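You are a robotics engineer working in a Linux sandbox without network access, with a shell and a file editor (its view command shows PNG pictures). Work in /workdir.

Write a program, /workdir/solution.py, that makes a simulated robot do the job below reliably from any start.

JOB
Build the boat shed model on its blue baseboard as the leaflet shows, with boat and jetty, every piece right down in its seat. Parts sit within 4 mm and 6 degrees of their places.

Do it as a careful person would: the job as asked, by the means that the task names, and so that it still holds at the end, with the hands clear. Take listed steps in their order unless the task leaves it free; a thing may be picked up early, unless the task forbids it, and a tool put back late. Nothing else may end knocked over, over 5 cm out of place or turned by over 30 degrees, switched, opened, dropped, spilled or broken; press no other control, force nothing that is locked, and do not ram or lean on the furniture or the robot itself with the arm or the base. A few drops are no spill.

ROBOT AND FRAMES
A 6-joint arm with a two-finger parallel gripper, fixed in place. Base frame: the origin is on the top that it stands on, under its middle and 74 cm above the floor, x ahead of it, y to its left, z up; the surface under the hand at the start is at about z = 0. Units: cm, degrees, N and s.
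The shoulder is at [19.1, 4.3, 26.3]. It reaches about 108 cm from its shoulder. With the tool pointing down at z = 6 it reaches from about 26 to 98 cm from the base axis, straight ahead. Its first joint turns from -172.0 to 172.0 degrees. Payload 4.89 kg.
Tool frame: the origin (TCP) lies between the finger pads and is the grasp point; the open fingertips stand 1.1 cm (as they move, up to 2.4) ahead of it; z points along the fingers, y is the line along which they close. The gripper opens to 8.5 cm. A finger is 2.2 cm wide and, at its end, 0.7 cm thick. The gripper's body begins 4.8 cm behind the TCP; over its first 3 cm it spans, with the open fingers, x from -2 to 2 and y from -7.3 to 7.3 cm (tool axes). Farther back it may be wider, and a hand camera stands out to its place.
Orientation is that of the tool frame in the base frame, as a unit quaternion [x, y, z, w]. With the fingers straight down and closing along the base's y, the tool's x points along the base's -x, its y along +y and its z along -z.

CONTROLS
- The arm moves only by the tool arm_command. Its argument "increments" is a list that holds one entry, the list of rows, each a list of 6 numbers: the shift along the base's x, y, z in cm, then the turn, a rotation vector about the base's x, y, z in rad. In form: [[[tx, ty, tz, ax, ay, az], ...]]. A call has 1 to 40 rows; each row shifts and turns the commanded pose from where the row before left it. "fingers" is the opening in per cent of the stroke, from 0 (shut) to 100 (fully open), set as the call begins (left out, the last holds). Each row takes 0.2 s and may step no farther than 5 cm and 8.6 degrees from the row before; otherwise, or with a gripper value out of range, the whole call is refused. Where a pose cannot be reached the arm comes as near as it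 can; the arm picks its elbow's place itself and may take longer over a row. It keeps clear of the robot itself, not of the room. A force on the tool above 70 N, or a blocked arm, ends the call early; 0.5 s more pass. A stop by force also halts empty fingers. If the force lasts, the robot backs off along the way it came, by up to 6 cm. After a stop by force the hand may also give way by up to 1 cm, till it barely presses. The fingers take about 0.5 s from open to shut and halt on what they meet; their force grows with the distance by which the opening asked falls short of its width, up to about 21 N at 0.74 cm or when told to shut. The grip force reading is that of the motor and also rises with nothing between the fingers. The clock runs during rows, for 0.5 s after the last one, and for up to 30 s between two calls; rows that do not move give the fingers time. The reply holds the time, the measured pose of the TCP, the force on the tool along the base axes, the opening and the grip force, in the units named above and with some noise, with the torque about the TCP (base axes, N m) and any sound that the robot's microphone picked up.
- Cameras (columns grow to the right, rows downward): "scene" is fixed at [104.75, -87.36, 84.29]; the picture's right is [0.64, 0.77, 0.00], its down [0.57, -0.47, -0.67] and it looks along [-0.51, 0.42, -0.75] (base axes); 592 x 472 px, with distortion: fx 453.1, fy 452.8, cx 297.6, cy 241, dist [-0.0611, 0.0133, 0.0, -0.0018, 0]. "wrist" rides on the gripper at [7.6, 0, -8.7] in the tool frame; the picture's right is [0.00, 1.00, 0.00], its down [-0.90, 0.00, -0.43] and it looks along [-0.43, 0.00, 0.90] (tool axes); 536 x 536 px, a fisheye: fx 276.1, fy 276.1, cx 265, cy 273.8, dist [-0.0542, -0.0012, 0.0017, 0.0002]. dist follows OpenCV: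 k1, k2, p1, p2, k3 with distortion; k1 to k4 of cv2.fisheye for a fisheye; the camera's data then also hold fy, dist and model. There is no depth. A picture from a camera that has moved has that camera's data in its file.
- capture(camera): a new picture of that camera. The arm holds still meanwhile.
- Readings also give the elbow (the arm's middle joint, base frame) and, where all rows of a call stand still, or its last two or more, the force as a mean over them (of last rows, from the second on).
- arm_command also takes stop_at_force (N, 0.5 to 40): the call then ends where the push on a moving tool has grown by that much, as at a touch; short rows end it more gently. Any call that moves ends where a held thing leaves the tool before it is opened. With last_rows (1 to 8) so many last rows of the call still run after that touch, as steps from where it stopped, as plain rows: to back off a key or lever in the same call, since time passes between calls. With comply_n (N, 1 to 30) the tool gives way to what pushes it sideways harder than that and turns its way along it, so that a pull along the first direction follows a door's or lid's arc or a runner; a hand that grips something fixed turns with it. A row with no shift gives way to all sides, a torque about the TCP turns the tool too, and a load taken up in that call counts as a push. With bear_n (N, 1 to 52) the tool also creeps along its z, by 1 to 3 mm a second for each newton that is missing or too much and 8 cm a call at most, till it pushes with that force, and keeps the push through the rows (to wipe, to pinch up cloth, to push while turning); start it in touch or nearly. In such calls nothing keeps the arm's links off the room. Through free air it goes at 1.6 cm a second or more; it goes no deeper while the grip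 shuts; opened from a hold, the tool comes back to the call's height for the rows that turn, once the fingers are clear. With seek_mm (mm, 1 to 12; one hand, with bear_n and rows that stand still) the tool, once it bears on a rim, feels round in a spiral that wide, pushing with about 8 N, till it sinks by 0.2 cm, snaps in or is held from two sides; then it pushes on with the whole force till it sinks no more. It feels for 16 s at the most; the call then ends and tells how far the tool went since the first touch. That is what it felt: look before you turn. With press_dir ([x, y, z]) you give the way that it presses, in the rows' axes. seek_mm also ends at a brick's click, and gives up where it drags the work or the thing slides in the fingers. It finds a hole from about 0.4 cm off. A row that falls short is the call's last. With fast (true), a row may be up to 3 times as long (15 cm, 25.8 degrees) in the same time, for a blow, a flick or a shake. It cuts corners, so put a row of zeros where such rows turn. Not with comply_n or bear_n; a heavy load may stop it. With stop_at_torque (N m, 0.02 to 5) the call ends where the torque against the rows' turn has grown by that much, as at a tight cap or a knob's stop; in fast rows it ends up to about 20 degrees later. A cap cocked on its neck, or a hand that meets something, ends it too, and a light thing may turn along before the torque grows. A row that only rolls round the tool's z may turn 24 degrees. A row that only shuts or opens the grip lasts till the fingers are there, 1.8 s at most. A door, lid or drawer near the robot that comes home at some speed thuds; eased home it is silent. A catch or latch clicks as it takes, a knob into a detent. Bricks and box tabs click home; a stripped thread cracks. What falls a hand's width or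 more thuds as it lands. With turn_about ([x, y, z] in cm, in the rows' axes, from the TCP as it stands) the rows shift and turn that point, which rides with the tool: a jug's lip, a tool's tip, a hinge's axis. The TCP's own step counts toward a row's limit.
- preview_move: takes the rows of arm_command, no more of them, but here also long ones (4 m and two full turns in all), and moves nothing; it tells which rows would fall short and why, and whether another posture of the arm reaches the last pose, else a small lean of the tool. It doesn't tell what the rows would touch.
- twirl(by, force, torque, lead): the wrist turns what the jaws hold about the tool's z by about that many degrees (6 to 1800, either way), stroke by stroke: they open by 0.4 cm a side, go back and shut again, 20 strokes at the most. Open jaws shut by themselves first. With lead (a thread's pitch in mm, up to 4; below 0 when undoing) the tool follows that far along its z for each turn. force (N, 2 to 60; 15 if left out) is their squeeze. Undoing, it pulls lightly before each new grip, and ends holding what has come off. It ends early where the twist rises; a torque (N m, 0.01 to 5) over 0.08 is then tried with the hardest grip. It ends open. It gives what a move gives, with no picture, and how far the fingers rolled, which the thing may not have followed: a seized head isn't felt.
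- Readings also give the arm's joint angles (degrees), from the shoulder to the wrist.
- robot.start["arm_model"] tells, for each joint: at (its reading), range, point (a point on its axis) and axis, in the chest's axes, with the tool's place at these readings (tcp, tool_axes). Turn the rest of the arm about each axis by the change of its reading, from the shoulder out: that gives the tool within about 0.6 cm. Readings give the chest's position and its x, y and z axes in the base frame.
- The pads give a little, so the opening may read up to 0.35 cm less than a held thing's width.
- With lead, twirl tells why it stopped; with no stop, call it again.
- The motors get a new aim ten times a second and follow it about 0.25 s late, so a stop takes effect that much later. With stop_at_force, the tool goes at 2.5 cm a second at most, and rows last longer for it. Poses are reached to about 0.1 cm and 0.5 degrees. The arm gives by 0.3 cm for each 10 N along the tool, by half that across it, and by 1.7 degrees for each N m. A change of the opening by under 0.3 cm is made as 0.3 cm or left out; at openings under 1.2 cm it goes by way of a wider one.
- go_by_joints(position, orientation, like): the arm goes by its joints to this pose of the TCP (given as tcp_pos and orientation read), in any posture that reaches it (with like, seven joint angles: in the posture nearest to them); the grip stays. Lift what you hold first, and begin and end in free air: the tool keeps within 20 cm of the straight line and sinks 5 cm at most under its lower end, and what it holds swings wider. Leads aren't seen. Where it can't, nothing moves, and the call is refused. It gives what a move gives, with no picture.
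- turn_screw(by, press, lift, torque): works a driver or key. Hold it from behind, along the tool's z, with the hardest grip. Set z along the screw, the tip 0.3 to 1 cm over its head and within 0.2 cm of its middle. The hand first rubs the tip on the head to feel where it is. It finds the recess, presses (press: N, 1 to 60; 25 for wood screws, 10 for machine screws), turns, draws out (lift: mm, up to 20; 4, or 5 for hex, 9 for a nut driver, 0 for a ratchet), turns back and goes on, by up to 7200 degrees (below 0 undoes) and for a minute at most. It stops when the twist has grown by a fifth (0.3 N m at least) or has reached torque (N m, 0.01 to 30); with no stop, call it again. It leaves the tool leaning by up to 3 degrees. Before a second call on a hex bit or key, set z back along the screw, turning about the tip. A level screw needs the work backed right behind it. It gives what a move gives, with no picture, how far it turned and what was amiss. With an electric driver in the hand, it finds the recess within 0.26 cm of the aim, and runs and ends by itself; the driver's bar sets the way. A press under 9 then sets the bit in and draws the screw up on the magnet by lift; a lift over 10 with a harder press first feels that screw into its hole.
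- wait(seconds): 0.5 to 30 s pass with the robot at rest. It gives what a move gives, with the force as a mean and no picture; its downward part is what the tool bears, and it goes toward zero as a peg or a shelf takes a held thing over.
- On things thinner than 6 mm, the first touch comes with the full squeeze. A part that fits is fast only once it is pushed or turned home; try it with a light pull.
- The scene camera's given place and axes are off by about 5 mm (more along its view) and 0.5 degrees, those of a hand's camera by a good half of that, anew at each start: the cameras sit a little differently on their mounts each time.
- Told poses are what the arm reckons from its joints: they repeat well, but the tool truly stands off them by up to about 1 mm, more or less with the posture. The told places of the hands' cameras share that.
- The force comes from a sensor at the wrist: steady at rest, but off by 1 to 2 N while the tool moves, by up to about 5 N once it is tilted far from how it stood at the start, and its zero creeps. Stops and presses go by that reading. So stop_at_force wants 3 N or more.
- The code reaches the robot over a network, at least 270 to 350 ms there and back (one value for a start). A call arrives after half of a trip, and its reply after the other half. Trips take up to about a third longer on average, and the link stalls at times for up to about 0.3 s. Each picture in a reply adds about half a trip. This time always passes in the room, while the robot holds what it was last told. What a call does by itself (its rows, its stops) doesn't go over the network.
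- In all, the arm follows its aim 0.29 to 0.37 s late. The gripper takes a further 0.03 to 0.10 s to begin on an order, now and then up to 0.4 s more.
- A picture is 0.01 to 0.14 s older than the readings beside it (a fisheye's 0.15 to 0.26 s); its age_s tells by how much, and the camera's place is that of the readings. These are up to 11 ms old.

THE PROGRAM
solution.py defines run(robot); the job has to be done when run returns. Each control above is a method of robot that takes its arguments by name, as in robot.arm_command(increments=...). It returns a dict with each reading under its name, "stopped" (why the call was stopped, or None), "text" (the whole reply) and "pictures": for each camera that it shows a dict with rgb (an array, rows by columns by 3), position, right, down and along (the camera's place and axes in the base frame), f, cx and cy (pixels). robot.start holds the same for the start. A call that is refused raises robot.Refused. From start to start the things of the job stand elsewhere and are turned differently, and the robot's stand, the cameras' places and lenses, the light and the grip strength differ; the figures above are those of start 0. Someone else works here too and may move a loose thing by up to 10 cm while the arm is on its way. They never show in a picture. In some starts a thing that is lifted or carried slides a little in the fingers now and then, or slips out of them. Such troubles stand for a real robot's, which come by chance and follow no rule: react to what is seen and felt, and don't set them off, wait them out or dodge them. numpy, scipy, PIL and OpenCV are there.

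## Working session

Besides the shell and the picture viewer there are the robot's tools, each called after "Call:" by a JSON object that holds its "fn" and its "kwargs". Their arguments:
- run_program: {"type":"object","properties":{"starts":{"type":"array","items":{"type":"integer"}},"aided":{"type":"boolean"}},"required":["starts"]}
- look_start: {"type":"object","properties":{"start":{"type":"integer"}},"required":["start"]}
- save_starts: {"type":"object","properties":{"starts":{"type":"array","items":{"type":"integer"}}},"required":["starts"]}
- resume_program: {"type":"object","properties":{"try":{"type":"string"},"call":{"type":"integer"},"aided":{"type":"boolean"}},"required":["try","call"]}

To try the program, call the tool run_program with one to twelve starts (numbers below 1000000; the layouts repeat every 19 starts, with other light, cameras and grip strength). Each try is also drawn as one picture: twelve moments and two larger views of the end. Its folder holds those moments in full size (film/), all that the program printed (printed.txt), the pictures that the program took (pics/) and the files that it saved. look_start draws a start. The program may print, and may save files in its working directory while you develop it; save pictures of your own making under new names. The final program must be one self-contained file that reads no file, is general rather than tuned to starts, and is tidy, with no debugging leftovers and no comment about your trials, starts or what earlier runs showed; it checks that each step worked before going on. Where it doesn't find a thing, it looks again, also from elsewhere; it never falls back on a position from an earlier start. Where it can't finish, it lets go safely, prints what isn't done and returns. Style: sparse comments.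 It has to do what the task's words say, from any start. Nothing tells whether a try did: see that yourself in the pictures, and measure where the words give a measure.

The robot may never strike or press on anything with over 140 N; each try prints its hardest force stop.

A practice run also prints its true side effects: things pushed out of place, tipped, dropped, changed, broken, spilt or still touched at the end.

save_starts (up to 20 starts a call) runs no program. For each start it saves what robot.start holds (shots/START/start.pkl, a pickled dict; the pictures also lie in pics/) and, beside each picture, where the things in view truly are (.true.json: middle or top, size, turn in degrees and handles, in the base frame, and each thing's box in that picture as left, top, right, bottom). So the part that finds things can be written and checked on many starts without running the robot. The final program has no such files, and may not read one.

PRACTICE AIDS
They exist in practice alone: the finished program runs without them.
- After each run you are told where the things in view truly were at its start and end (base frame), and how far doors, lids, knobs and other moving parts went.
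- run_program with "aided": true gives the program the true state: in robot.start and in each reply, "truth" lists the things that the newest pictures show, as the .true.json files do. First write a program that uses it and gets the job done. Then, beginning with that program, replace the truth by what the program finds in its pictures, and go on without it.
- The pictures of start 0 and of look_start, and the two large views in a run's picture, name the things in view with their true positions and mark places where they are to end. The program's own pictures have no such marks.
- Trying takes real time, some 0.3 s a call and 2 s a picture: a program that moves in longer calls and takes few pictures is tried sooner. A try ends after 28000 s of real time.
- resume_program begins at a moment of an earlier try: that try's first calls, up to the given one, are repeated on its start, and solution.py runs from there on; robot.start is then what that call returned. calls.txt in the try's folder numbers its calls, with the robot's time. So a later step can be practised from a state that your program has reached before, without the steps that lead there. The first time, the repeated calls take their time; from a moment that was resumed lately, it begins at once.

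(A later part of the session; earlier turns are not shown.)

View /workdir/tmp/o.png

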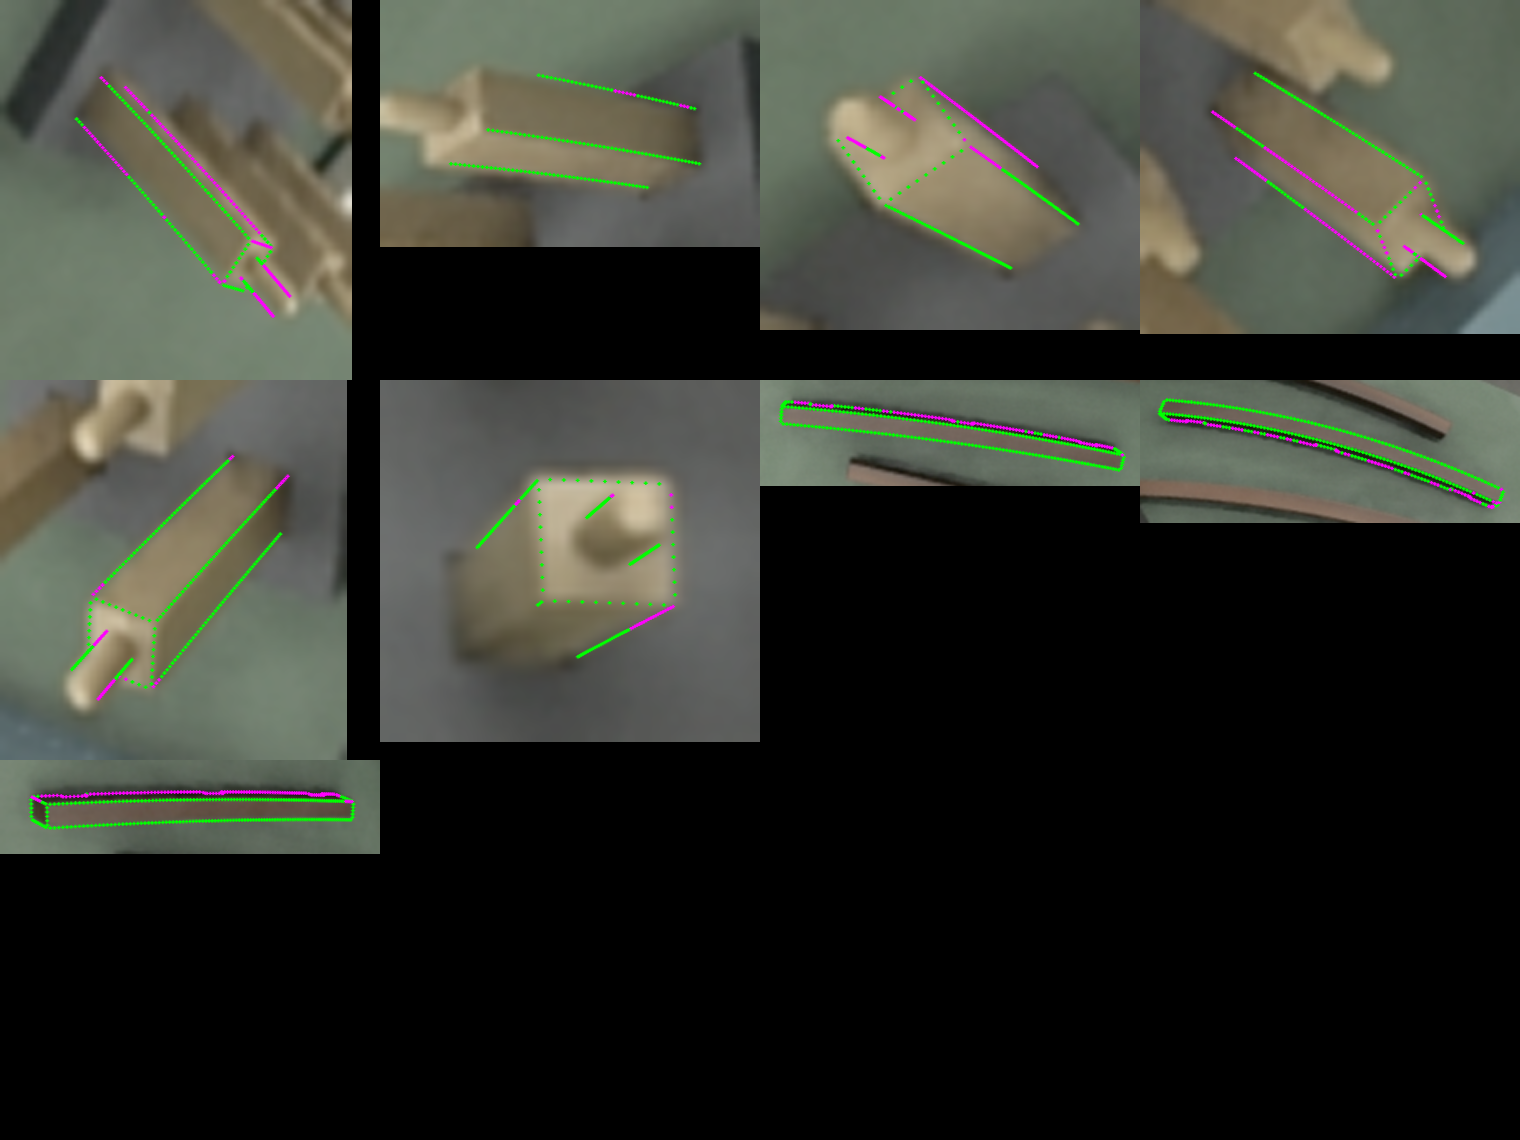

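```bash
cd /workdir; ls; wc -l src/*.py; cat src/a_geom.py src/b_parts.py
```

```text
__pycache__
build.sh
cam.py
crop.py
dev.py
exp
grid.py
hv.py
kin.py
lg.sh
lib0.py
mont.py
pics
runs
shots
solution.py
src
src_bak1
src_bak2
start0
t1.py
t10.py
t11.py
t12.py
t13.py
t14.py
t15.py
t16.py
t17.py
t18.py
t19.py
t2.py
t20.py
t21.py
t22.py
t23.py
t24.py
t25.py
t26.py
t27.py
t28.py
t29.py
t3.py
t30.py
t31.py
t32.py
t33.py
t4.py
t5.py
t6.py
t7.py
t8.py
t9.py
tmp
  200 src/a_geom.py
   84 src/b_parts.py
  371 src/c_view.py
  247 src/d_arm.py
  180 src/e_kit.py
  632 src/f_job.py
 1714 total
import collections
import copy
import functools
import itertools

import cv2
import numpy as np
from scipy import ndimage
from scipy.spatial import ConvexHull
from scipy.spatial.distance import cdist
from scipy.spatial.transform import Rotation

EX, EY, EZ = np.eye(3)


# ---------------------------------------------------------------- frames

def frame(rot=None, pos=(0, 0, 0)):
    m = np.eye(4)
    if rot is not None:
        m[:3, :3] = rot
    m[:3, 3] = pos
    return m


def spin(vec):
    return Rotation.from_rotvec(vec).as_matrix()


def rotvec(rot):
    return Rotation.from_matrix(rot[:3, :3]).as_rotvec()


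def at(x=0.0, y=0.0, z=0.0, yaw=0.0):
    return frame(spin(EZ * np.radians(yaw)), (x, y, z))


def turned(axis, deg):
    return frame(spin(axis * np.radians(deg)))


def swing(a, b):
    """The shortest turn from one direction to another."""
    axis = np.cross(a, b)
    return frame(spin(unit(axis + 1e-9 * EX) * np.arctan2(np.linalg.norm(axis), a @ b)))


def about(point, turn):
    return at(*point) @ turn @ inv(at(*point))


def inv(m):
    return frame(m[:3, :3].T, -m[:3, :3].T @ m[:3, 3])


def apply(m, pts):
    return np.asarray(pts, float) @ m[:3, :3].T + m[:3, 3]


def unit(v):
    return v / (np.linalg.norm(v, axis=-1, keepdims=True) + 1e-12)


def wrap(deg, period=360.0):
    return (deg + period / 2) % period - period / 2


def heading(v):
    return np.degrees(np.arctan2(v[1], v[0]))


def yaw_of(m):
    return heading(m[:3, 0])


def tilt_of(m):
    return np.degrees(np.arccos(np.clip(m[2, 2], -1, 1)))


def shifted(m, d):
    return frame(m[:3, :3], m[:3, 3] + d)


def raised(m, z):
    return shifted(m, EZ * (z - m[2, 3]))


def apart(a, b):
    return np.linalg.norm(a[:3, 3] - b[:3, 3]), np.degrees(np.linalg.norm(rotvec(inv(a) @ b)))


# ---------------------------------------------------------------- shapes

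def box(x0, x1, y0, y1, z0, z1):
    return np.array(list(itertools.product((x0, x1), (y0, y1), (z0, z1))), float)


def slab(outline, axis, lo, hi):
    return np.array([np.insert(np.array(p, float), axis, h) for p in outline for h in (lo, hi)])


def rect(x, y, dx, dy, z):
    return [(x + a * dx / 2, y + b * dy / 2, z) for a, b in ((-1, -1), (1, -1), (1, 1), (-1, 1))]


def ring(x, y, r, z, n=12):
    r = r / np.cos(np.pi / n)
    return [(x + r * np.cos(a), y + r * np.sin(a), z) for a in np.arange(n) * 2 * np.pi / n]


def along(a, b, step):
    a, b = np.array(a, float), np.array(b, float)
    length = np.linalg.norm(b - a)
    n = max(1, int(round(length / step)))
    s = 0.5 + (np.arange(n) + 0.5 - n / 2) / n * max(0.0, 1 - 0.1 / length)
    return a + s[:, None] * (b - a), np.tile(unit(b - a), (n, 1))


def skin(solids, step=0.6):
    """Points spread over the faces of convex solids."""
    pts = []
    for solid in solids:
        for tri in solid[ConvexHull(solid).simplices]:
            n = int(np.linalg.norm(tri - tri[[1, 2, 0]], axis=1).max() / step) + 1
            mix = [(i, j, n - i - j) for i in range(n + 1) for j in range(n + 1 - i)]
            pts.append(np.array(mix) @ tri / n)
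    pts = np.vstack(pts)
    thinned = pts[np.unique(np.rint(pts / (step * 0.8)), axis=0, return_index=True)[1]]
    return np.vstack([thinned, *solids])


class Shape:
    """Convex solids, upright rods and outlines drawn on faces, with points along their edges."""
    colour = None

    def __init__(self, solids, rods=(), loops=(), step=0.3, creases=True):
        rod_solids = [np.array(ring(x, y, r * 0.9, z0, 8) + ring(x, y, r * 0.9, z1, 8))
                      for x, y, r, z0, z1 in rods]
        hulls = [ConvexHull(s) for s in list(solids) + rod_solids]
        planes = [np.unique(h.equations.round(6) + 0.0, axis=0) for h in hulls]
        most = max(map(len, planes))
        self.planes = np.array([p[np.arange(most) % len(p)] for p in planes])
        self.solids = [h.points for h in hulls]
        self.corners = np.vstack(self.solids)
        self.lo, self.hi = self.corners.min(0), self.corners.max(0)
        self.middle, self.size = (self.lo + self.hi) / 2, self.hi - self.lo
        rows = [np.zeros((0, 10))]
        for hull in hulls[:len(solids) if creases else 0]:
            for pts, tan in self._edges(hull, step):
                rows.append(np.c_[pts, tan, np.zeros((len(pts), 4))][self._is_crease(pts, tan[0])])
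        for loop in loops:
            face = unit(np.cross(np.subtract(loop[1], loop[0]), np.subtract(loop[2], loop[0])))
            for a, b in zip(loop, loop[1:] + loop[:1]):
                pts, tan = along(a, b, step)
                rows.append(np.c_[pts, tan, np.tile(np.r_[face, 0], (len(pts), 1))])
        for x, y, r, z0, z1 in rods:
            pts, tan = along((x, y, z0), (x, y, z1), step / 2)
            rows += [np.c_[pts, tan, np.tile((0, 0, 0, side), (len(pts), 1))] for side in (r, -r)]
        self.edge = np.repeat(np.arange(len(rows)), [len(r) for r in rows])
        rows = np.vstack(rows)
        self.pts, self.tan, self.face, self.radius = rows[:, :3], rows[:, 3:6], rows[:, 6:9], rows[:, 9]

    @staticmethod
    def _edges(hull, step):
        for i, (face, others) in enumerate(zip(hull.simplices, hull.neighbors)):
            for k, j in enumerate(others):
                if j > i and hull.equations[i, :3] @ hull.equations[j, :3] < 0.94:
                    yield along(*hull.points[np.delete(face, k)], step)

    def _is_crease(self, pts, tan):
        a = unit(np.cross(tan, EX if abs(tan[0]) < 0.7 else EY))
        ang = (np.arange(36) + 0.5) * np.pi / 18
        around = 0.02 * (np.cos(ang)[:, None] * a + np.sin(ang)[:, None] * np.cross(tan, a))
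        inside = self.depth((pts[:, None] + around).reshape(-1, 3)) > -1e-4
        return inside.reshape(len(pts), -1).mean(1) < 0.45

    def skin(self):
        return skin(self.solids)

    def moved(self, m):
        other = copy.copy(self)
        normals = self.planes[..., :3] @ m[:3, :3].T
        other.planes = np.dstack([normals, self.planes[..., 3] - normals @ m[:3, 3]])
        other.pts, other.tan, other.face = apply(m, self.pts), self.tan @ m[:3, :3].T, self.face @ m[:3, :3].T
        return other

    def depth(self, pts):
        return -(pts @ self.planes[..., :3].transpose(0, 2, 1) + self.planes[:, None, :, 3]).max(2).min(0)

    def hides(self, pts, eye, grow):
        """Which of the points lie behind this shape, grown by a margin, as seen from the eye."""
        normals, offsets = self.planes[..., :3], self.planes[..., 3] - grow
        start = (normals @ eye + offsets)[:, None]
        slope = (pts - eye) @ normals.transpose(0, 2, 1)
        slope[np.abs(slope) < 1e-9] = 1e-9
        t = -start / slope
        enter = np.where(slope < 0, t, 0).max(2)
        leave = np.where(slope > 0, t, 1).min(2)
        return (np.maximum(enter, 0) < np.minimum(leave, 1)).any(0)


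# ---------------------------------------------------------------- the kit
# Each part's origin is under its middle, x along its length. The baseboard's is on its top face.

SOCKETS = [(x, y) for y in (8.5, -3.5) for x in (-10, 0, 10)]
BOARD = Shape([box(-14.5, 14.5, -10, 10, -3, 0)], creases=False, loops=(
    [rect(0, 0, 29, 20, 0)]
    + [rect(x, y, 1.48, 1.48, 0) for x, y in SOCKETS]
    + [rect(-5, 8.5, 6.08, 0.68, 0), rect(5, 8.5, 6.08, 0.68, 0), rect(-10, 2.5, 0.68, 6.08, 0)]
    + [ring(x, y, 0.35, 0, 8) for x in (1.2, 11.2) for y in (-6.5, -8.3)]))
POST = Shape([box(-0.7, 0.7, -0.7, 0.7, 0, 9.5)], rods=[(0, 0, 0.34, 9.5, 11.35)], step=0.15)
BEAM = Shape([box(-11.8, 11.8, -0.9, 0.9, 0, 1.2)], loops=[ring(x, 0, 0.38, 1.2) for x in (-10, 0, 10)], step=0.25)


def wall(half, trim):
    x, z0, z1 = trim
    return Shape([box(-half, half, -0.3, 0.3, 1.2, 8.4), box(-3, 3, -0.3, 0.3, 0, 1.3)],
                 loops=[[(-x, y, z0), (x, y, z0), (x, y, z1), (-x, y, z1)] for y in (-0.33, 0.33)], step=0.15)


def truss():
    def roof(x):
        return 1.2 + 0.7 * (8.5 - x)
    half = [[(8.5, 1.2), (5.25, roof(5.25)), (5.25, 1.37), (5.5, 1.2)],
            [(5.5, 1.2), (5.5, 3.0), (3.95, 3.0), (3.95, 2.28)],
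            [(3.95, 2.28), (3.95, roof(3.95)), (0.65, roof(0.65)), (0.65, 4.6)]]
    solids = [box(-8.5, 8.5, -0.7, 0.7, 0, 1.2), box(-0.65, 0.65, -0.7, 0.7, 1.2, 5.8)]
    solids += [slab([(s * x, z) for x, z in part], 1, -0.7, 0.7) for part in half for s in (-1, 1)]
    return Shape(solids, step=0.25)


def purlin():
    feet = [(-12.5, -10.75), (-9.25, -0.75), (0.75, 9.25), (10.75, 12.5)]
    return Shape([box(-12.5, 12.5, -0.6, 0.6, 0.4, 1.9)] + [box(a, b, -0.6, 0.6, 0, 0.5) for a, b in feet], step=0.25)


def boat():
    def around(side, z):
        return [(x, y, z) for x, y in side] + [(x, -y, z) for x, y in side[-2::-1]]
    rim = around([(-5.95, 1.4), (-2.95, 1.9), (0.65, 1.9), (3.55, 1.15), (5.95, 0)], 2.3)
    well = around([(-5.65, 1.15), (-2.93, 1.6), (0.61, 1.6), (3.45, 0.87), (5.25, 0)], 2.3)
    band = around([(-5.95, 1.34), (-2.95, 1.82), (0.65, 1.82), (3.32, 1.1), (5.53, 0)], 0.8)
    keel = around([(-5.95, 1.31), (-2.95, 1.78), (0.65, 1.78), (3.19, 1.08), (5.3, 0)], 0)
    return Shape([np.array(rim + keel)], loops=[rim, well, band, keel], creases=False, step=0.2)


WINDOW_WALL, DOOR_WALL = wall(4.1, (1.95, 4.1, 6.85)), wall(5.1, (1.85, 1.25, 7.2))
TRUSS, PURLIN, BOAT = truss(), purlin(), boat()
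JETTY = Shape([box(-6.45, 6.45, -1.6, 1.6, 3.0, 3.8)],
              rods=[(x, y, 0.3, 0.1, 3.0) for x in (-5, 5) for y in (-0.9, 0.9)], step=0.2)


# ---------------------------------------------------------------- the robot's stand and hand

STAND = Shape([box(-15.5, 15.3, -22, 22, 7, 10)], creases=False)


def tip_ahead(gap):
    return np.sqrt(5.7 ** 2 - (gap / 2 - 0.6) ** 2) - 3.3


def hand_solids(gap):
    g, tip = gap / 2, tip_ahead(gap)
    solids = [box(-1.6, 1.6, -4.2, 4.2, -9, -5.3), box(-3.75, 3.75, -4.2, 4.2, -14, -8)]
    for s in (-1, 1):
        outer = [(g + 0.15, tip - 4.0), (g + 2.9, tip - 4.0), (max(g + 3.2, 5.9), tip - 7.2), (4, -9), (g + 0.15, -6)]
        inner = [(g + 0.1, tip - 5.3), (g + 1.4, tip - 4.9), (2, -9), (0.6, -9), (0.6, -6.5)]
        solids += [box(-1.1, 1.1, s * (g + 0.02), s * (g + 0.7), tip - 4.0, tip),
                   box(-0.8, 0.8, s * (g + 0.7), s * (g + 1.45), tip - 4.0, tip - 0.65),
                   slab([(s * y, z) for y, z in outer], 0, -1.4, 1.4),
                   slab([(s * y, z) for y, z in inner], 0, -1.95, 1.95)]
    return solids


@functools.lru_cache(maxsize=None)
def hand_shape(gap):
    return Shape(hand_solids(gap), creases=False)


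@functools.lru_cache(maxsize=None)
def hand_skin(gap):
    fittings = [box(3.5, 9.8, -1.6, 1.6, -12, -8.1), box(-7.2, -3.5, -2, 2, -13.5, -8.3)]
    return skin(hand_solids(gap) + fittings)
```

```bash
cd /workdir; cat src/c_view.py
```

```text
# ---------------------------------------------------------------- cameras and edge fitting

def match(tint, colour):
    lo, hi = np.float32(colour).T
    beyond = np.maximum(np.maximum(lo - tint, tint - hi), 0) / np.float32([0.03, 0.03, 0.12])
    return np.exp(-0.5 * (beyond ** 2).sum(-1))


class View:
    def __init__(self, pic, mount=None, blockers=()):
        u, _, vt = np.linalg.svd(np.array([pic["right"], pic["down"], pic["along"]], float).T)
        self.told = frame(u @ vt, pic["position"])
        self.mount = np.eye(4) if mount is None else mount
        self.focal = np.array([pic["f"], pic.get("fy", pic["f"])])
        self.centre = np.array([pic["cx"], pic["cy"]])
        self.dist = np.array(pic.get("dist", np.zeros(5)), float)
        self.fisheye = pic.get("model") == "fisheye"
        self.img = np.asarray(pic["rgb"], np.float32)
        self.size = np.array(self.img.shape[1::-1])
        self.blockers = list(blockers)

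    @property
    def pose(self):
        return self.told @ self.mount

    def project(self, pts):
        q = apply(inv(self.pose), pts)
        k = self.dist
        if self.fisheye:
            r = np.hypot(q[..., 0], q[..., 1]) + 1e-9
            t = np.minimum(np.arctan2(r, q[..., 2]), 1.5)
            t2 = t * t
            xy = q[..., :2] * (t * (1 + t2 * (k[0] + t2 * (k[1] + t2 * (k[2] + t2 * k[3])))) / r)[..., None]
        else:
            a, b = (np.clip(q[..., i] / np.maximum(q[..., 2], 1e-3), -1.2, 1.2) for i in (0, 1))
            r2 = a * a + b * b
            g = 1 + r2 * (k[0] + r2 * (k[1] + r2 * k[4]))
            xy = np.stack([a * g + 2 * k[2] * a * b + k[3] * (r2 + 2 * a * a),
                           b * g + k[2] * (r2 + 2 * b * b) + 2 * k[3] * a * b], -1)
        return xy * self.focal + self.centre

    def shows(self, uv, margin=6):
        ok = ((uv > margin) & (uv < self.size - 1 - margin)).all(-1)
        if self.fisheye:
            ok &= np.linalg.norm(uv - self.centre, axis=-1) < self.size[0] / 2 - 8 - margin
        return ok

    @staticmethod
    def sample(uv, img):
        uv = uv.astype(np.float32)
        return cv2.remap(img, uv[..., 0], uv[..., 1], cv2.INTER_LINEAR, borderMode=cv2.BORDER_REPLICATE)

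    def light(self):
        """The picture in linear light, where blur leaves an edge in its place."""
        return (self.img / 255) ** 2.2

    def tint(self):
        """Log red/green, log blue/green and log brightness, each relative to the green table top."""
        log = np.log(cv2.GaussianBlur(self.img, (0, 0), 0.6) + 4)
        tint = np.dstack([log[..., 0] - log[..., 1], log[..., 2] - log[..., 1], log[..., 1]])
        green = (tint[..., 0] + tint[..., 1] < -0.22) & (tint[..., 0] < 0) & (tint[..., 1] < -0.04) & (tint[..., 2] > 3.7)
        return tint - (np.median(tint[green], 0) if green.sum() > 500 else np.float32([-0.12, -0.19, 4.7]))

    def clear(self):
        """1 where the picture shows the room, 0 on the hand and outside the lens."""
        uv = np.stack(np.meshgrid(*map(np.arange, self.size)), -1)
        clear = self.shows(uv, 1).astype(np.uint8)
        for shape, pose in self.blockers:
            for solid in shape.solids:
                rim = np.vstack([np.linspace(a, b, 5) for a, b in itertools.combinations(solid, 2)])
                cv2.fillConvexPoly(clear, cv2.convexHull(self.project(apply(pose, rim)).astype(np.int32)), 0)
        return cv2.erode(clear, np.ones((7, 7), np.uint8)).astype(np.float32)

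    def share(self, colour, pts, others):
        """How many of the points are in sight, and how many of these show the colour."""
        uv = self.project(pts)[None]
        seen = (self.shows(uv) & (self.sample(uv, self.clear) > 0.9))[0] & ~self.hidden(pts, others, 0.05)
        return seen.sum(), match(self.sample(uv, self.tint)[0], colour)[seen].sum()

    def hidden(self, pts, bodies, grow):
        eye, out = self.pose[:3, 3], np.zeros(len(pts), bool)
        rays = unit(pts - eye)
        for shape, pose in bodies:
            middle = apply(pose, shape.middle) - eye
            near = middle @ middle - (rays @ middle) ** 2 < (np.linalg.norm(shape.size) / 2 + 0.3) ** 2
            if near.any():
                back = inv(pose)
                out[near] |= shape.hides(apply(back, pts[near]), apply(back, eye), grow)
        return out

    def without(self, bodies):
        """The same view with these bodies blanked out."""
        other = copy.copy(self)
        other.blockers = self.blockers + bodies
        other.__dict__.pop("clear", None)
        return other


class Edges:
    """The visible edge points of a shape in one view, each with the picture's contrast across it."""
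    STEP = 0.5

    def __init__(self, view, shape, pose, others=(), reach=4.0):
        self.view = view
        eye = apply(inv(pose), view.pose[:3, 3])
        side = unit(np.cross(shape.tan, shape.pts - eye))
        local = shape.pts + side * shape.radius[:, None]
        keep = view.shows(view.project(apply(pose, local)))
        ray = unit(local - eye)
        keep &= np.abs((ray * shape.tan).sum(1)) < 0.985
        keep &= np.abs((ray * shape.face).sum(1)) >= 0.12 * np.linalg.norm(shape.face, axis=1)
        keep[keep] = ~shape.hides(local[keep], eye, -0.004)
        keep[keep] = ~view.hidden(apply(pose, local[keep]), view.blockers, 0.12)
        keep[keep] = ~view.hidden(apply(pose, local[keep]), others, -0.01)
        self.local, edge = local[keep], shape.edge[keep]
        # The points of one edge share their error, so a long edge counts little more than a short one.
        self.vote = 1 / (1 + np.bincount(edge)[edge] / 5)
        self.count = len(self.local)
        if not self.count:
            return
        pts = apply(pose, self.local)
        self.uv = view.project(pts)
        tan = unit(view.project(pts + 0.01 * shape.tan[keep] @ pose[:3, :3].T) - self.uv)
        self.normal = tan[:, ::-1] * (1, -1)
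        self.half = int(reach / self.STEP) + 6
        across = np.arange(-self.half, self.half + 1)[None, :, None] * self.STEP * self.normal[:, None]
        strip = sum(view.sample((self.uv + s * tan)[:, None] + across, view.light) for s in (-1.2, 0, 1.2)) / 3
        slope = ndimage.gaussian_filter1d(strip, 1.3, axis=1, order=1) / self.STEP
        grey = slope.mean(2, keepdims=True)
        self.contrast = np.sqrt(grey[..., 0] ** 2 + 1.5 * ((slope - grey) ** 2).sum(2))
        light = ndimage.gaussian_filter1d(strip.mean(2), 3, axis=1) + 0.004
        self.merit = self.contrast * 116 / light ** 0.545
        if shape.colour is not None:
            own = match(view.sample(self.uv[:, None] + across, view.tint), shape.colour)
            self.merit *= 0.3 + 0.7 * ndimage.gaussian_filter1d(ndimage.maximum_filter1d(own, 11, axis=1), 1, axis=1)
        self.strength = np.tanh(self.merit / (255 * (light ** 0.455).mean(1, keepdims=True) + 30) * 22)

    def rows(self, pose):
        """Points in the base frame, their shift across the edge in pixels, and its gradient."""
        pts = apply(pose, self.local)
        uv = self.view.project(pts)
        grad = np.stack([((self.view.project(pts + 0.01 * e) - uv) * self.normal).sum(1) for e in np.eye(3)], 1)
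        return pts, ((uv - self.uv) * self.normal).sum(1), grad * 100

    def peaks(self, shift, window):
        """The strongest edge near each predicted place: its shift and a weight."""
        c = self.contrast
        offsets = np.arange(-self.half, self.half + 1) * self.STEP
        is_peak = np.zeros(c.shape, bool)
        is_peak[:, 1:-1] = (c[:, 1:-1] > c[:, :-2]) & (c[:, 1:-1] >= c[:, 2:])
        off = (offsets - shift[:, None]) / window
        merit = np.where(is_peak & (np.abs(off) < 1), self.merit * (1 - 0.7 * off ** 2), 0)
        k = np.clip(merit.argmax(1), 1, c.shape[1] - 2)
        i = np.arange(len(k))
        a, b, d = c[i, k - 1], c[i, k], c[i, k + 1]
        fine = np.clip(0.5 * (a - d) / np.minimum(a - 2 * b + d, -1e-6), -0.5, 0.5)
        weight = np.where(merit[i, k] > 0, np.clip(self.strength[i, k] * 1.5 - 0.3, 0, 1), 0)
        return offsets[k] + fine * self.STEP, weight


def twist_rows(pts, grad, pose):
    return np.c_[grad @ pose[:3, :3], np.cross(pts - pose[:3, 3], grad) @ pose[:3, :3]]


def nudged(pose, step):
    return pose @ frame(spin(step[3:]), step[:3])


def offset(base, pose):
    d = inv(base) @ pose
    return np.r_[d[:3, 3], rotvec(d)]


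def spreads(sigma):
    return np.maximum(np.r_[sigma[:3], np.radians(sigma[3:])], 1e-5)


def robust(err, scale):
    return np.clip(1 - (err / scale) ** 2, 0, 1) ** 2


def search(views, shape, pose, span, others=()):
    """Best match of the edges among poses within the span (cm and degrees, in the shape's axes)."""
    span = spreads(span)
    arm = np.linalg.norm(shape.pts, axis=1).max()
    near = min(np.linalg.norm(v.pose[:3, 3] - pose[:3, 3]) / v.focal[0] for v in views)
    reach = min(45.0, (np.linalg.norm(span[:3]) + arm * np.linalg.norm(span[3:])) / near + 2)
    sets = [e for e in (Edges(v, shape, pose, others, reach) for v in views) if e.count]
    if not sets:
        return pose
    jac = np.vstack([twist_rows(*e.rows(pose)[::2], pose) for e in sets]) / Edges.STEP
    strength = np.vstack([e.strength for e in sets])
    votes = np.cumsum(np.concatenate([e.vote for e in sets]))
    pick = np.searchsorted(votes, np.linspace(0, votes[-1], min(2 * len(jac), 400)))
    jac, strength, half = jac[pick], strength[pick], sets[0].half
    strength = strength - 0.5 * ndimage.uniform_filter1d(strength, 17, axis=1)
    rng = np.random.default_rng(0)
    steps = np.vstack([np.zeros(6), rng.uniform(-1, 1, (3000, 6)) * span])
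    for blur in (2.5, 1.5, 0.8, 0.5):
        smooth = ndimage.gaussian_filter1d(strength, blur, axis=1)
        k = np.clip(np.rint(steps @ jac.T).astype(int) + half, 0, 2 * half)
        merit = smooth[np.arange(len(jac)), k].mean(1) - 0.004 * ((steps / span) ** 2).sum(1)
        best = steps[np.argsort(-merit)[:30]]
        jitter = np.minimum(span / 3, blur / np.sqrt((jac ** 2).mean(0) + 1e-9))
        steps = np.vstack([best, np.repeat(best, 30, 0) + rng.normal(size=(900, 6)) * jitter])
    return nudged(pose, best[0])


class Fit:
    """A shape's pose fitted to the edges in some views, held to a prior by sigma (cm and degrees)."""

    def __init__(self, views, shape, pose, sigma, others=(), span=None, pivot=None):
        local = np.eye(4) if pivot is None else inv(pivot) @ pose
        shape, pose = shape.moved(local), pose @ inv(local)
        prior, stiff = pose, 1 / spreads(sigma) ** 2
        if span is not None:
            pose = search(views, shape, pose, span, others)
        self.count, self.score, self.support = 0, 0.0, np.zeros(6)
        for windows in ((2.5, 2.0, 1.5), (1.5, 1.2, 1.2)):
            sets = [e for e in (Edges(v, shape, pose, others) for v in views) if e.count]
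            for window in windows if sets else ():
                jac, err, weight = [], [], []
                for e in sets:
                    pts, shift, grad = e.rows(pose)
                    found, w = e.peaks(shift, window)
                    jac.append(twist_rows(pts, grad, pose))
                    err.append(found - shift)
                    weight.append(w)
                jac, err, weight = np.vstack(jac), np.concatenate(err), np.concatenate(weight)
                vote, step = np.concatenate([e.vote for e in sets]), np.zeros(6)
                for _ in range(3):
                    w = vote * weight * robust(err - jac @ step, window) / 0.4 ** 2
                    info = jac.T @ (jac * w[:, None]) + np.diag(stiff)
                    step = np.linalg.solve(info, jac.T @ (w * err) - stiff * offset(prior, pose))
                pose = nudged(pose, step)
                agree = np.minimum(2 * weight, 1) * (np.abs(err - jac @ step) < 0.8)
                self.count, self.score = len(err), float(agree @ vote / vote.sum())
                self.support = (agree * vote) @ jac ** 2 / (vote @ jac ** 2 + 1e-9)
        self.pose = pose @ local


def calibrate(views, shape, pose, mount):
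    """Fits the hand camera's mount and a level shape's pose together. The mount is changed in place."""
    stiff = 1 / np.r_[spreads((9, 9, 0.3, 0.1, 0.1, 9)), spreads((0.5, 0.5, 0.8, 0.7, 0.7, 0.7))] ** 2
    first = pose
    for turn in range(4):
        sets = []
        for v in views:
            own = pose if turn else Fit([v], shape, pose, (1, 1, 0.5, 0.6, 0.6, 2), span=(0.8, 0.8, 0.5, 0, 0, 1.5)).pose
            e = Edges(v, shape, own)
            if e.count:
                sets.append((e, *e.peaks(np.zeros(e.count), 1.5)))
        for k in range(4):
            jac, err, weight = [], [], []
            for e, found, w in sets:
                pts, shift, grad = e.rows(pose)
                jac.append(np.c_[twist_rows(pts, grad, pose), -twist_rows(pts, grad, e.view.pose)])
                err.append(found - shift)
                weight.append(w)
            jac, err, weight = np.vstack(jac), np.concatenate(err), np.concatenate(weight)
            w = weight * (robust(err, 1.5) if turn or k > 1 else 1) / 0.6 ** 2
            pull = np.r_[offset(first, pose), offset(np.eye(4), mount)]
            step = np.linalg.solve(jac.T @ (jac * w[:, None]) + np.diag(stiff), jac.T @ (w * err) - stiff * pull)
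            pose = nudged(pose, step[:6])
            mount[:] = nudged(mount, step[6:])
    return pose, float(np.sqrt((w * err ** 2).sum() / w.sum()))


def around(pos, radius):
    return pos[:2] - radius, pos[:2] + radius


def grid_over(area, step):
    return np.stack(np.meshgrid(*(np.arange(lo, hi, step) for lo, hi in zip(*area))), -1)


def colour_maps(views, colour, grid, levels):
    """For each height and each place of the grid: how well the views agree that the colour is there."""
    layers = [np.dstack([match(v.tint, colour) * v.clear, v.clear]) for v in views]
    maps = []
    for z in levels:
        pts = np.dstack([grid, np.full(grid.shape[:2], z)])
        total = 0
        for view, layer in zip(views, layers):
            uv = view.project(pts)
            weight = view.shows(uv, 1) * (30 / np.linalg.norm(pts - view.pose[:3, 3], axis=2)) ** 2
            total = total + view.sample(uv, layer) * weight[..., None]
        maps.append(((total[..., 0] + 0.002) / (total[..., 1] + 0.008)) ** 2)
    return np.float32(maps)


def spot(views, marks, area, count, period=180, step=0.25, spacing=2.0):
    """Places (merit, x, y, yaw) in the area where each set of marks (colour, points) falls on its colour."""
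    grid = grid_over(area, step)
    radius = max(np.linalg.norm(pts[:, :2], axis=1).max() for _, pts in marks)
    pad, sets = int(radius / step) + 2, []
    for colour, pts in marks:
        levels, level_of = np.unique(pts[:, 2].round(1), return_inverse=True)
        maps = np.pad(colour_maps(views, colour, grid, levels), ((0, 0), (pad, pad), (pad, pad)))
        sets.append((pts, level_of, maps))
    own, level_of, maps = sets[0]
    near = ndimage.maximum_filter(maps[level_of[0]], int(2 * np.linalg.norm(own[0, :2]) / step) + 7)
    rows, cols = np.nonzero(near[pad:-pad, pad:-pad] > 0.15)
    if not len(rows):
        return []
    flat = (rows + pad) * maps.shape[2] + cols + pad
    best, best_yaw = np.zeros(len(flat)), np.zeros(len(flat))
    for yaw in np.arange(0, period, np.degrees(1.5 * step / radius) if radius > 1 else period):
        merit = 1
        for pts, level_of, maps in sets:
            cells = np.rint(apply(at(yaw=yaw), pts)[:, :2] / step).astype(int)
            hops = (level_of * maps.shape[1] + cells[:, 1]) * maps.shape[2] + cells[:, 0]
            merit = merit * sum(maps.ravel()[flat + hop] for hop in hops) / len(hops)
        best_yaw[merit > best] = yaw
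        best = np.maximum(best, merit)
    xy, found = grid[rows, cols], []
    while len(found) < count and best.max() > 0.15:
        top = best.max()
        tied = np.flatnonzero((best > top - 0.02) & (np.linalg.norm(xy - xy[best.argmax()], axis=1) < spacing))
        k = tied[np.linalg.norm(xy[tied] - xy[tied].mean(0), axis=1).argmin()]
        found.append((float(top), *xy[k], best_yaw[k]))
        local = apply(inv(at(*xy[k], 0, best_yaw[k])), np.c_[xy, np.zeros(len(xy))])
        best[(np.abs(local[:, :2]) < np.abs(own[:, :2]).max(0) + spacing / 2).all(1)] = 0
        best[tied] = 0
    return found


def tumble(views, colour, pts, stances, area, top, count, step=0.3):
    """Poses at any slant that put the points into a patch of the colour. Half the search starts from the stances."""
    grid = grid_over(area, step)
    volume = np.pad(colour_maps(views, colour, grid, np.arange(0, top, step)).T, 1)
    origin, rng = np.r_[area[0], 0] - step, np.random.default_rng(0)
    seeds = np.argwhere(volume > 0.35) * step + origin
    if not len(seeds):
        return []
    middle, n = pts.mean(0), 20000
    pts = pts - middle
    rots = np.vstack([Rotation.random(n, rng).as_matrix(),
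                      spin(np.outer(rng.uniform(0, 2 * np.pi, n), EZ)) @ rng.choice(stances, n)])
    places = rng.choice(seeds, 2 * n) - np.einsum("nij,nj->ni", rots, rng.choice(pts, 2 * n))

    def merit(rots, places, blur):
        cells = np.rint((pts @ rots.swapaxes(-1, -2) + places[..., None, :] - origin) / step).astype(int)
        flat = np.ravel_multi_index(tuple(np.moveaxis(cells, -1, 0)), volume.shape, "clip")
        return blurred[blur].ravel()[flat].mean(-1)

    blurred = {blur: ndimage.gaussian_filter(volume, blur / step) for blur in (0.6, 0.3, 0.15)}
    best = np.argsort(-merit(rots, places, 0.6))[:200]
    rots, places, each = rots[best], places[best], np.arange(200)
    levers = np.linalg.norm(np.cross(pts[:, None], np.eye(3)), axis=2).max(0)
    for blur in np.repeat(list(blurred), 6):
        steps = rng.normal(size=(200, 40, 6)) * blur * rng.uniform(0, 2, (200, 40, 6)) ** 2
        steps[:, 0] = 0
        new_rots = rots[:, None] @ spin((steps[..., 3:] / levers).reshape(-1, 3)).reshape(200, 40, 3, 3)
        new_places = places[:, None] + steps[..., :3] @ rots.swapaxes(1, 2)
        merits = merit(new_rots, new_places, blur)
        best = merits.argmax(1)
        rots, places, merits = new_rots[each, best], new_places[each, best], merits[each, best]
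    found, clouds = [], []
    for k in np.argsort(-merits):
        cloud = pts @ rots[k].T + places[k]
        if merits[k] > 0.15 and all(cdist(cloud, other).min(1).max() > 1.6 for other in clouds):
            found.append(frame(rots[k], places[k] - rots[k] @ middle))
            clouds.append(cloud)
            if len(found) <= count: log('  tumble', merits[k], found[-1])  #D
    return found[:count]
```

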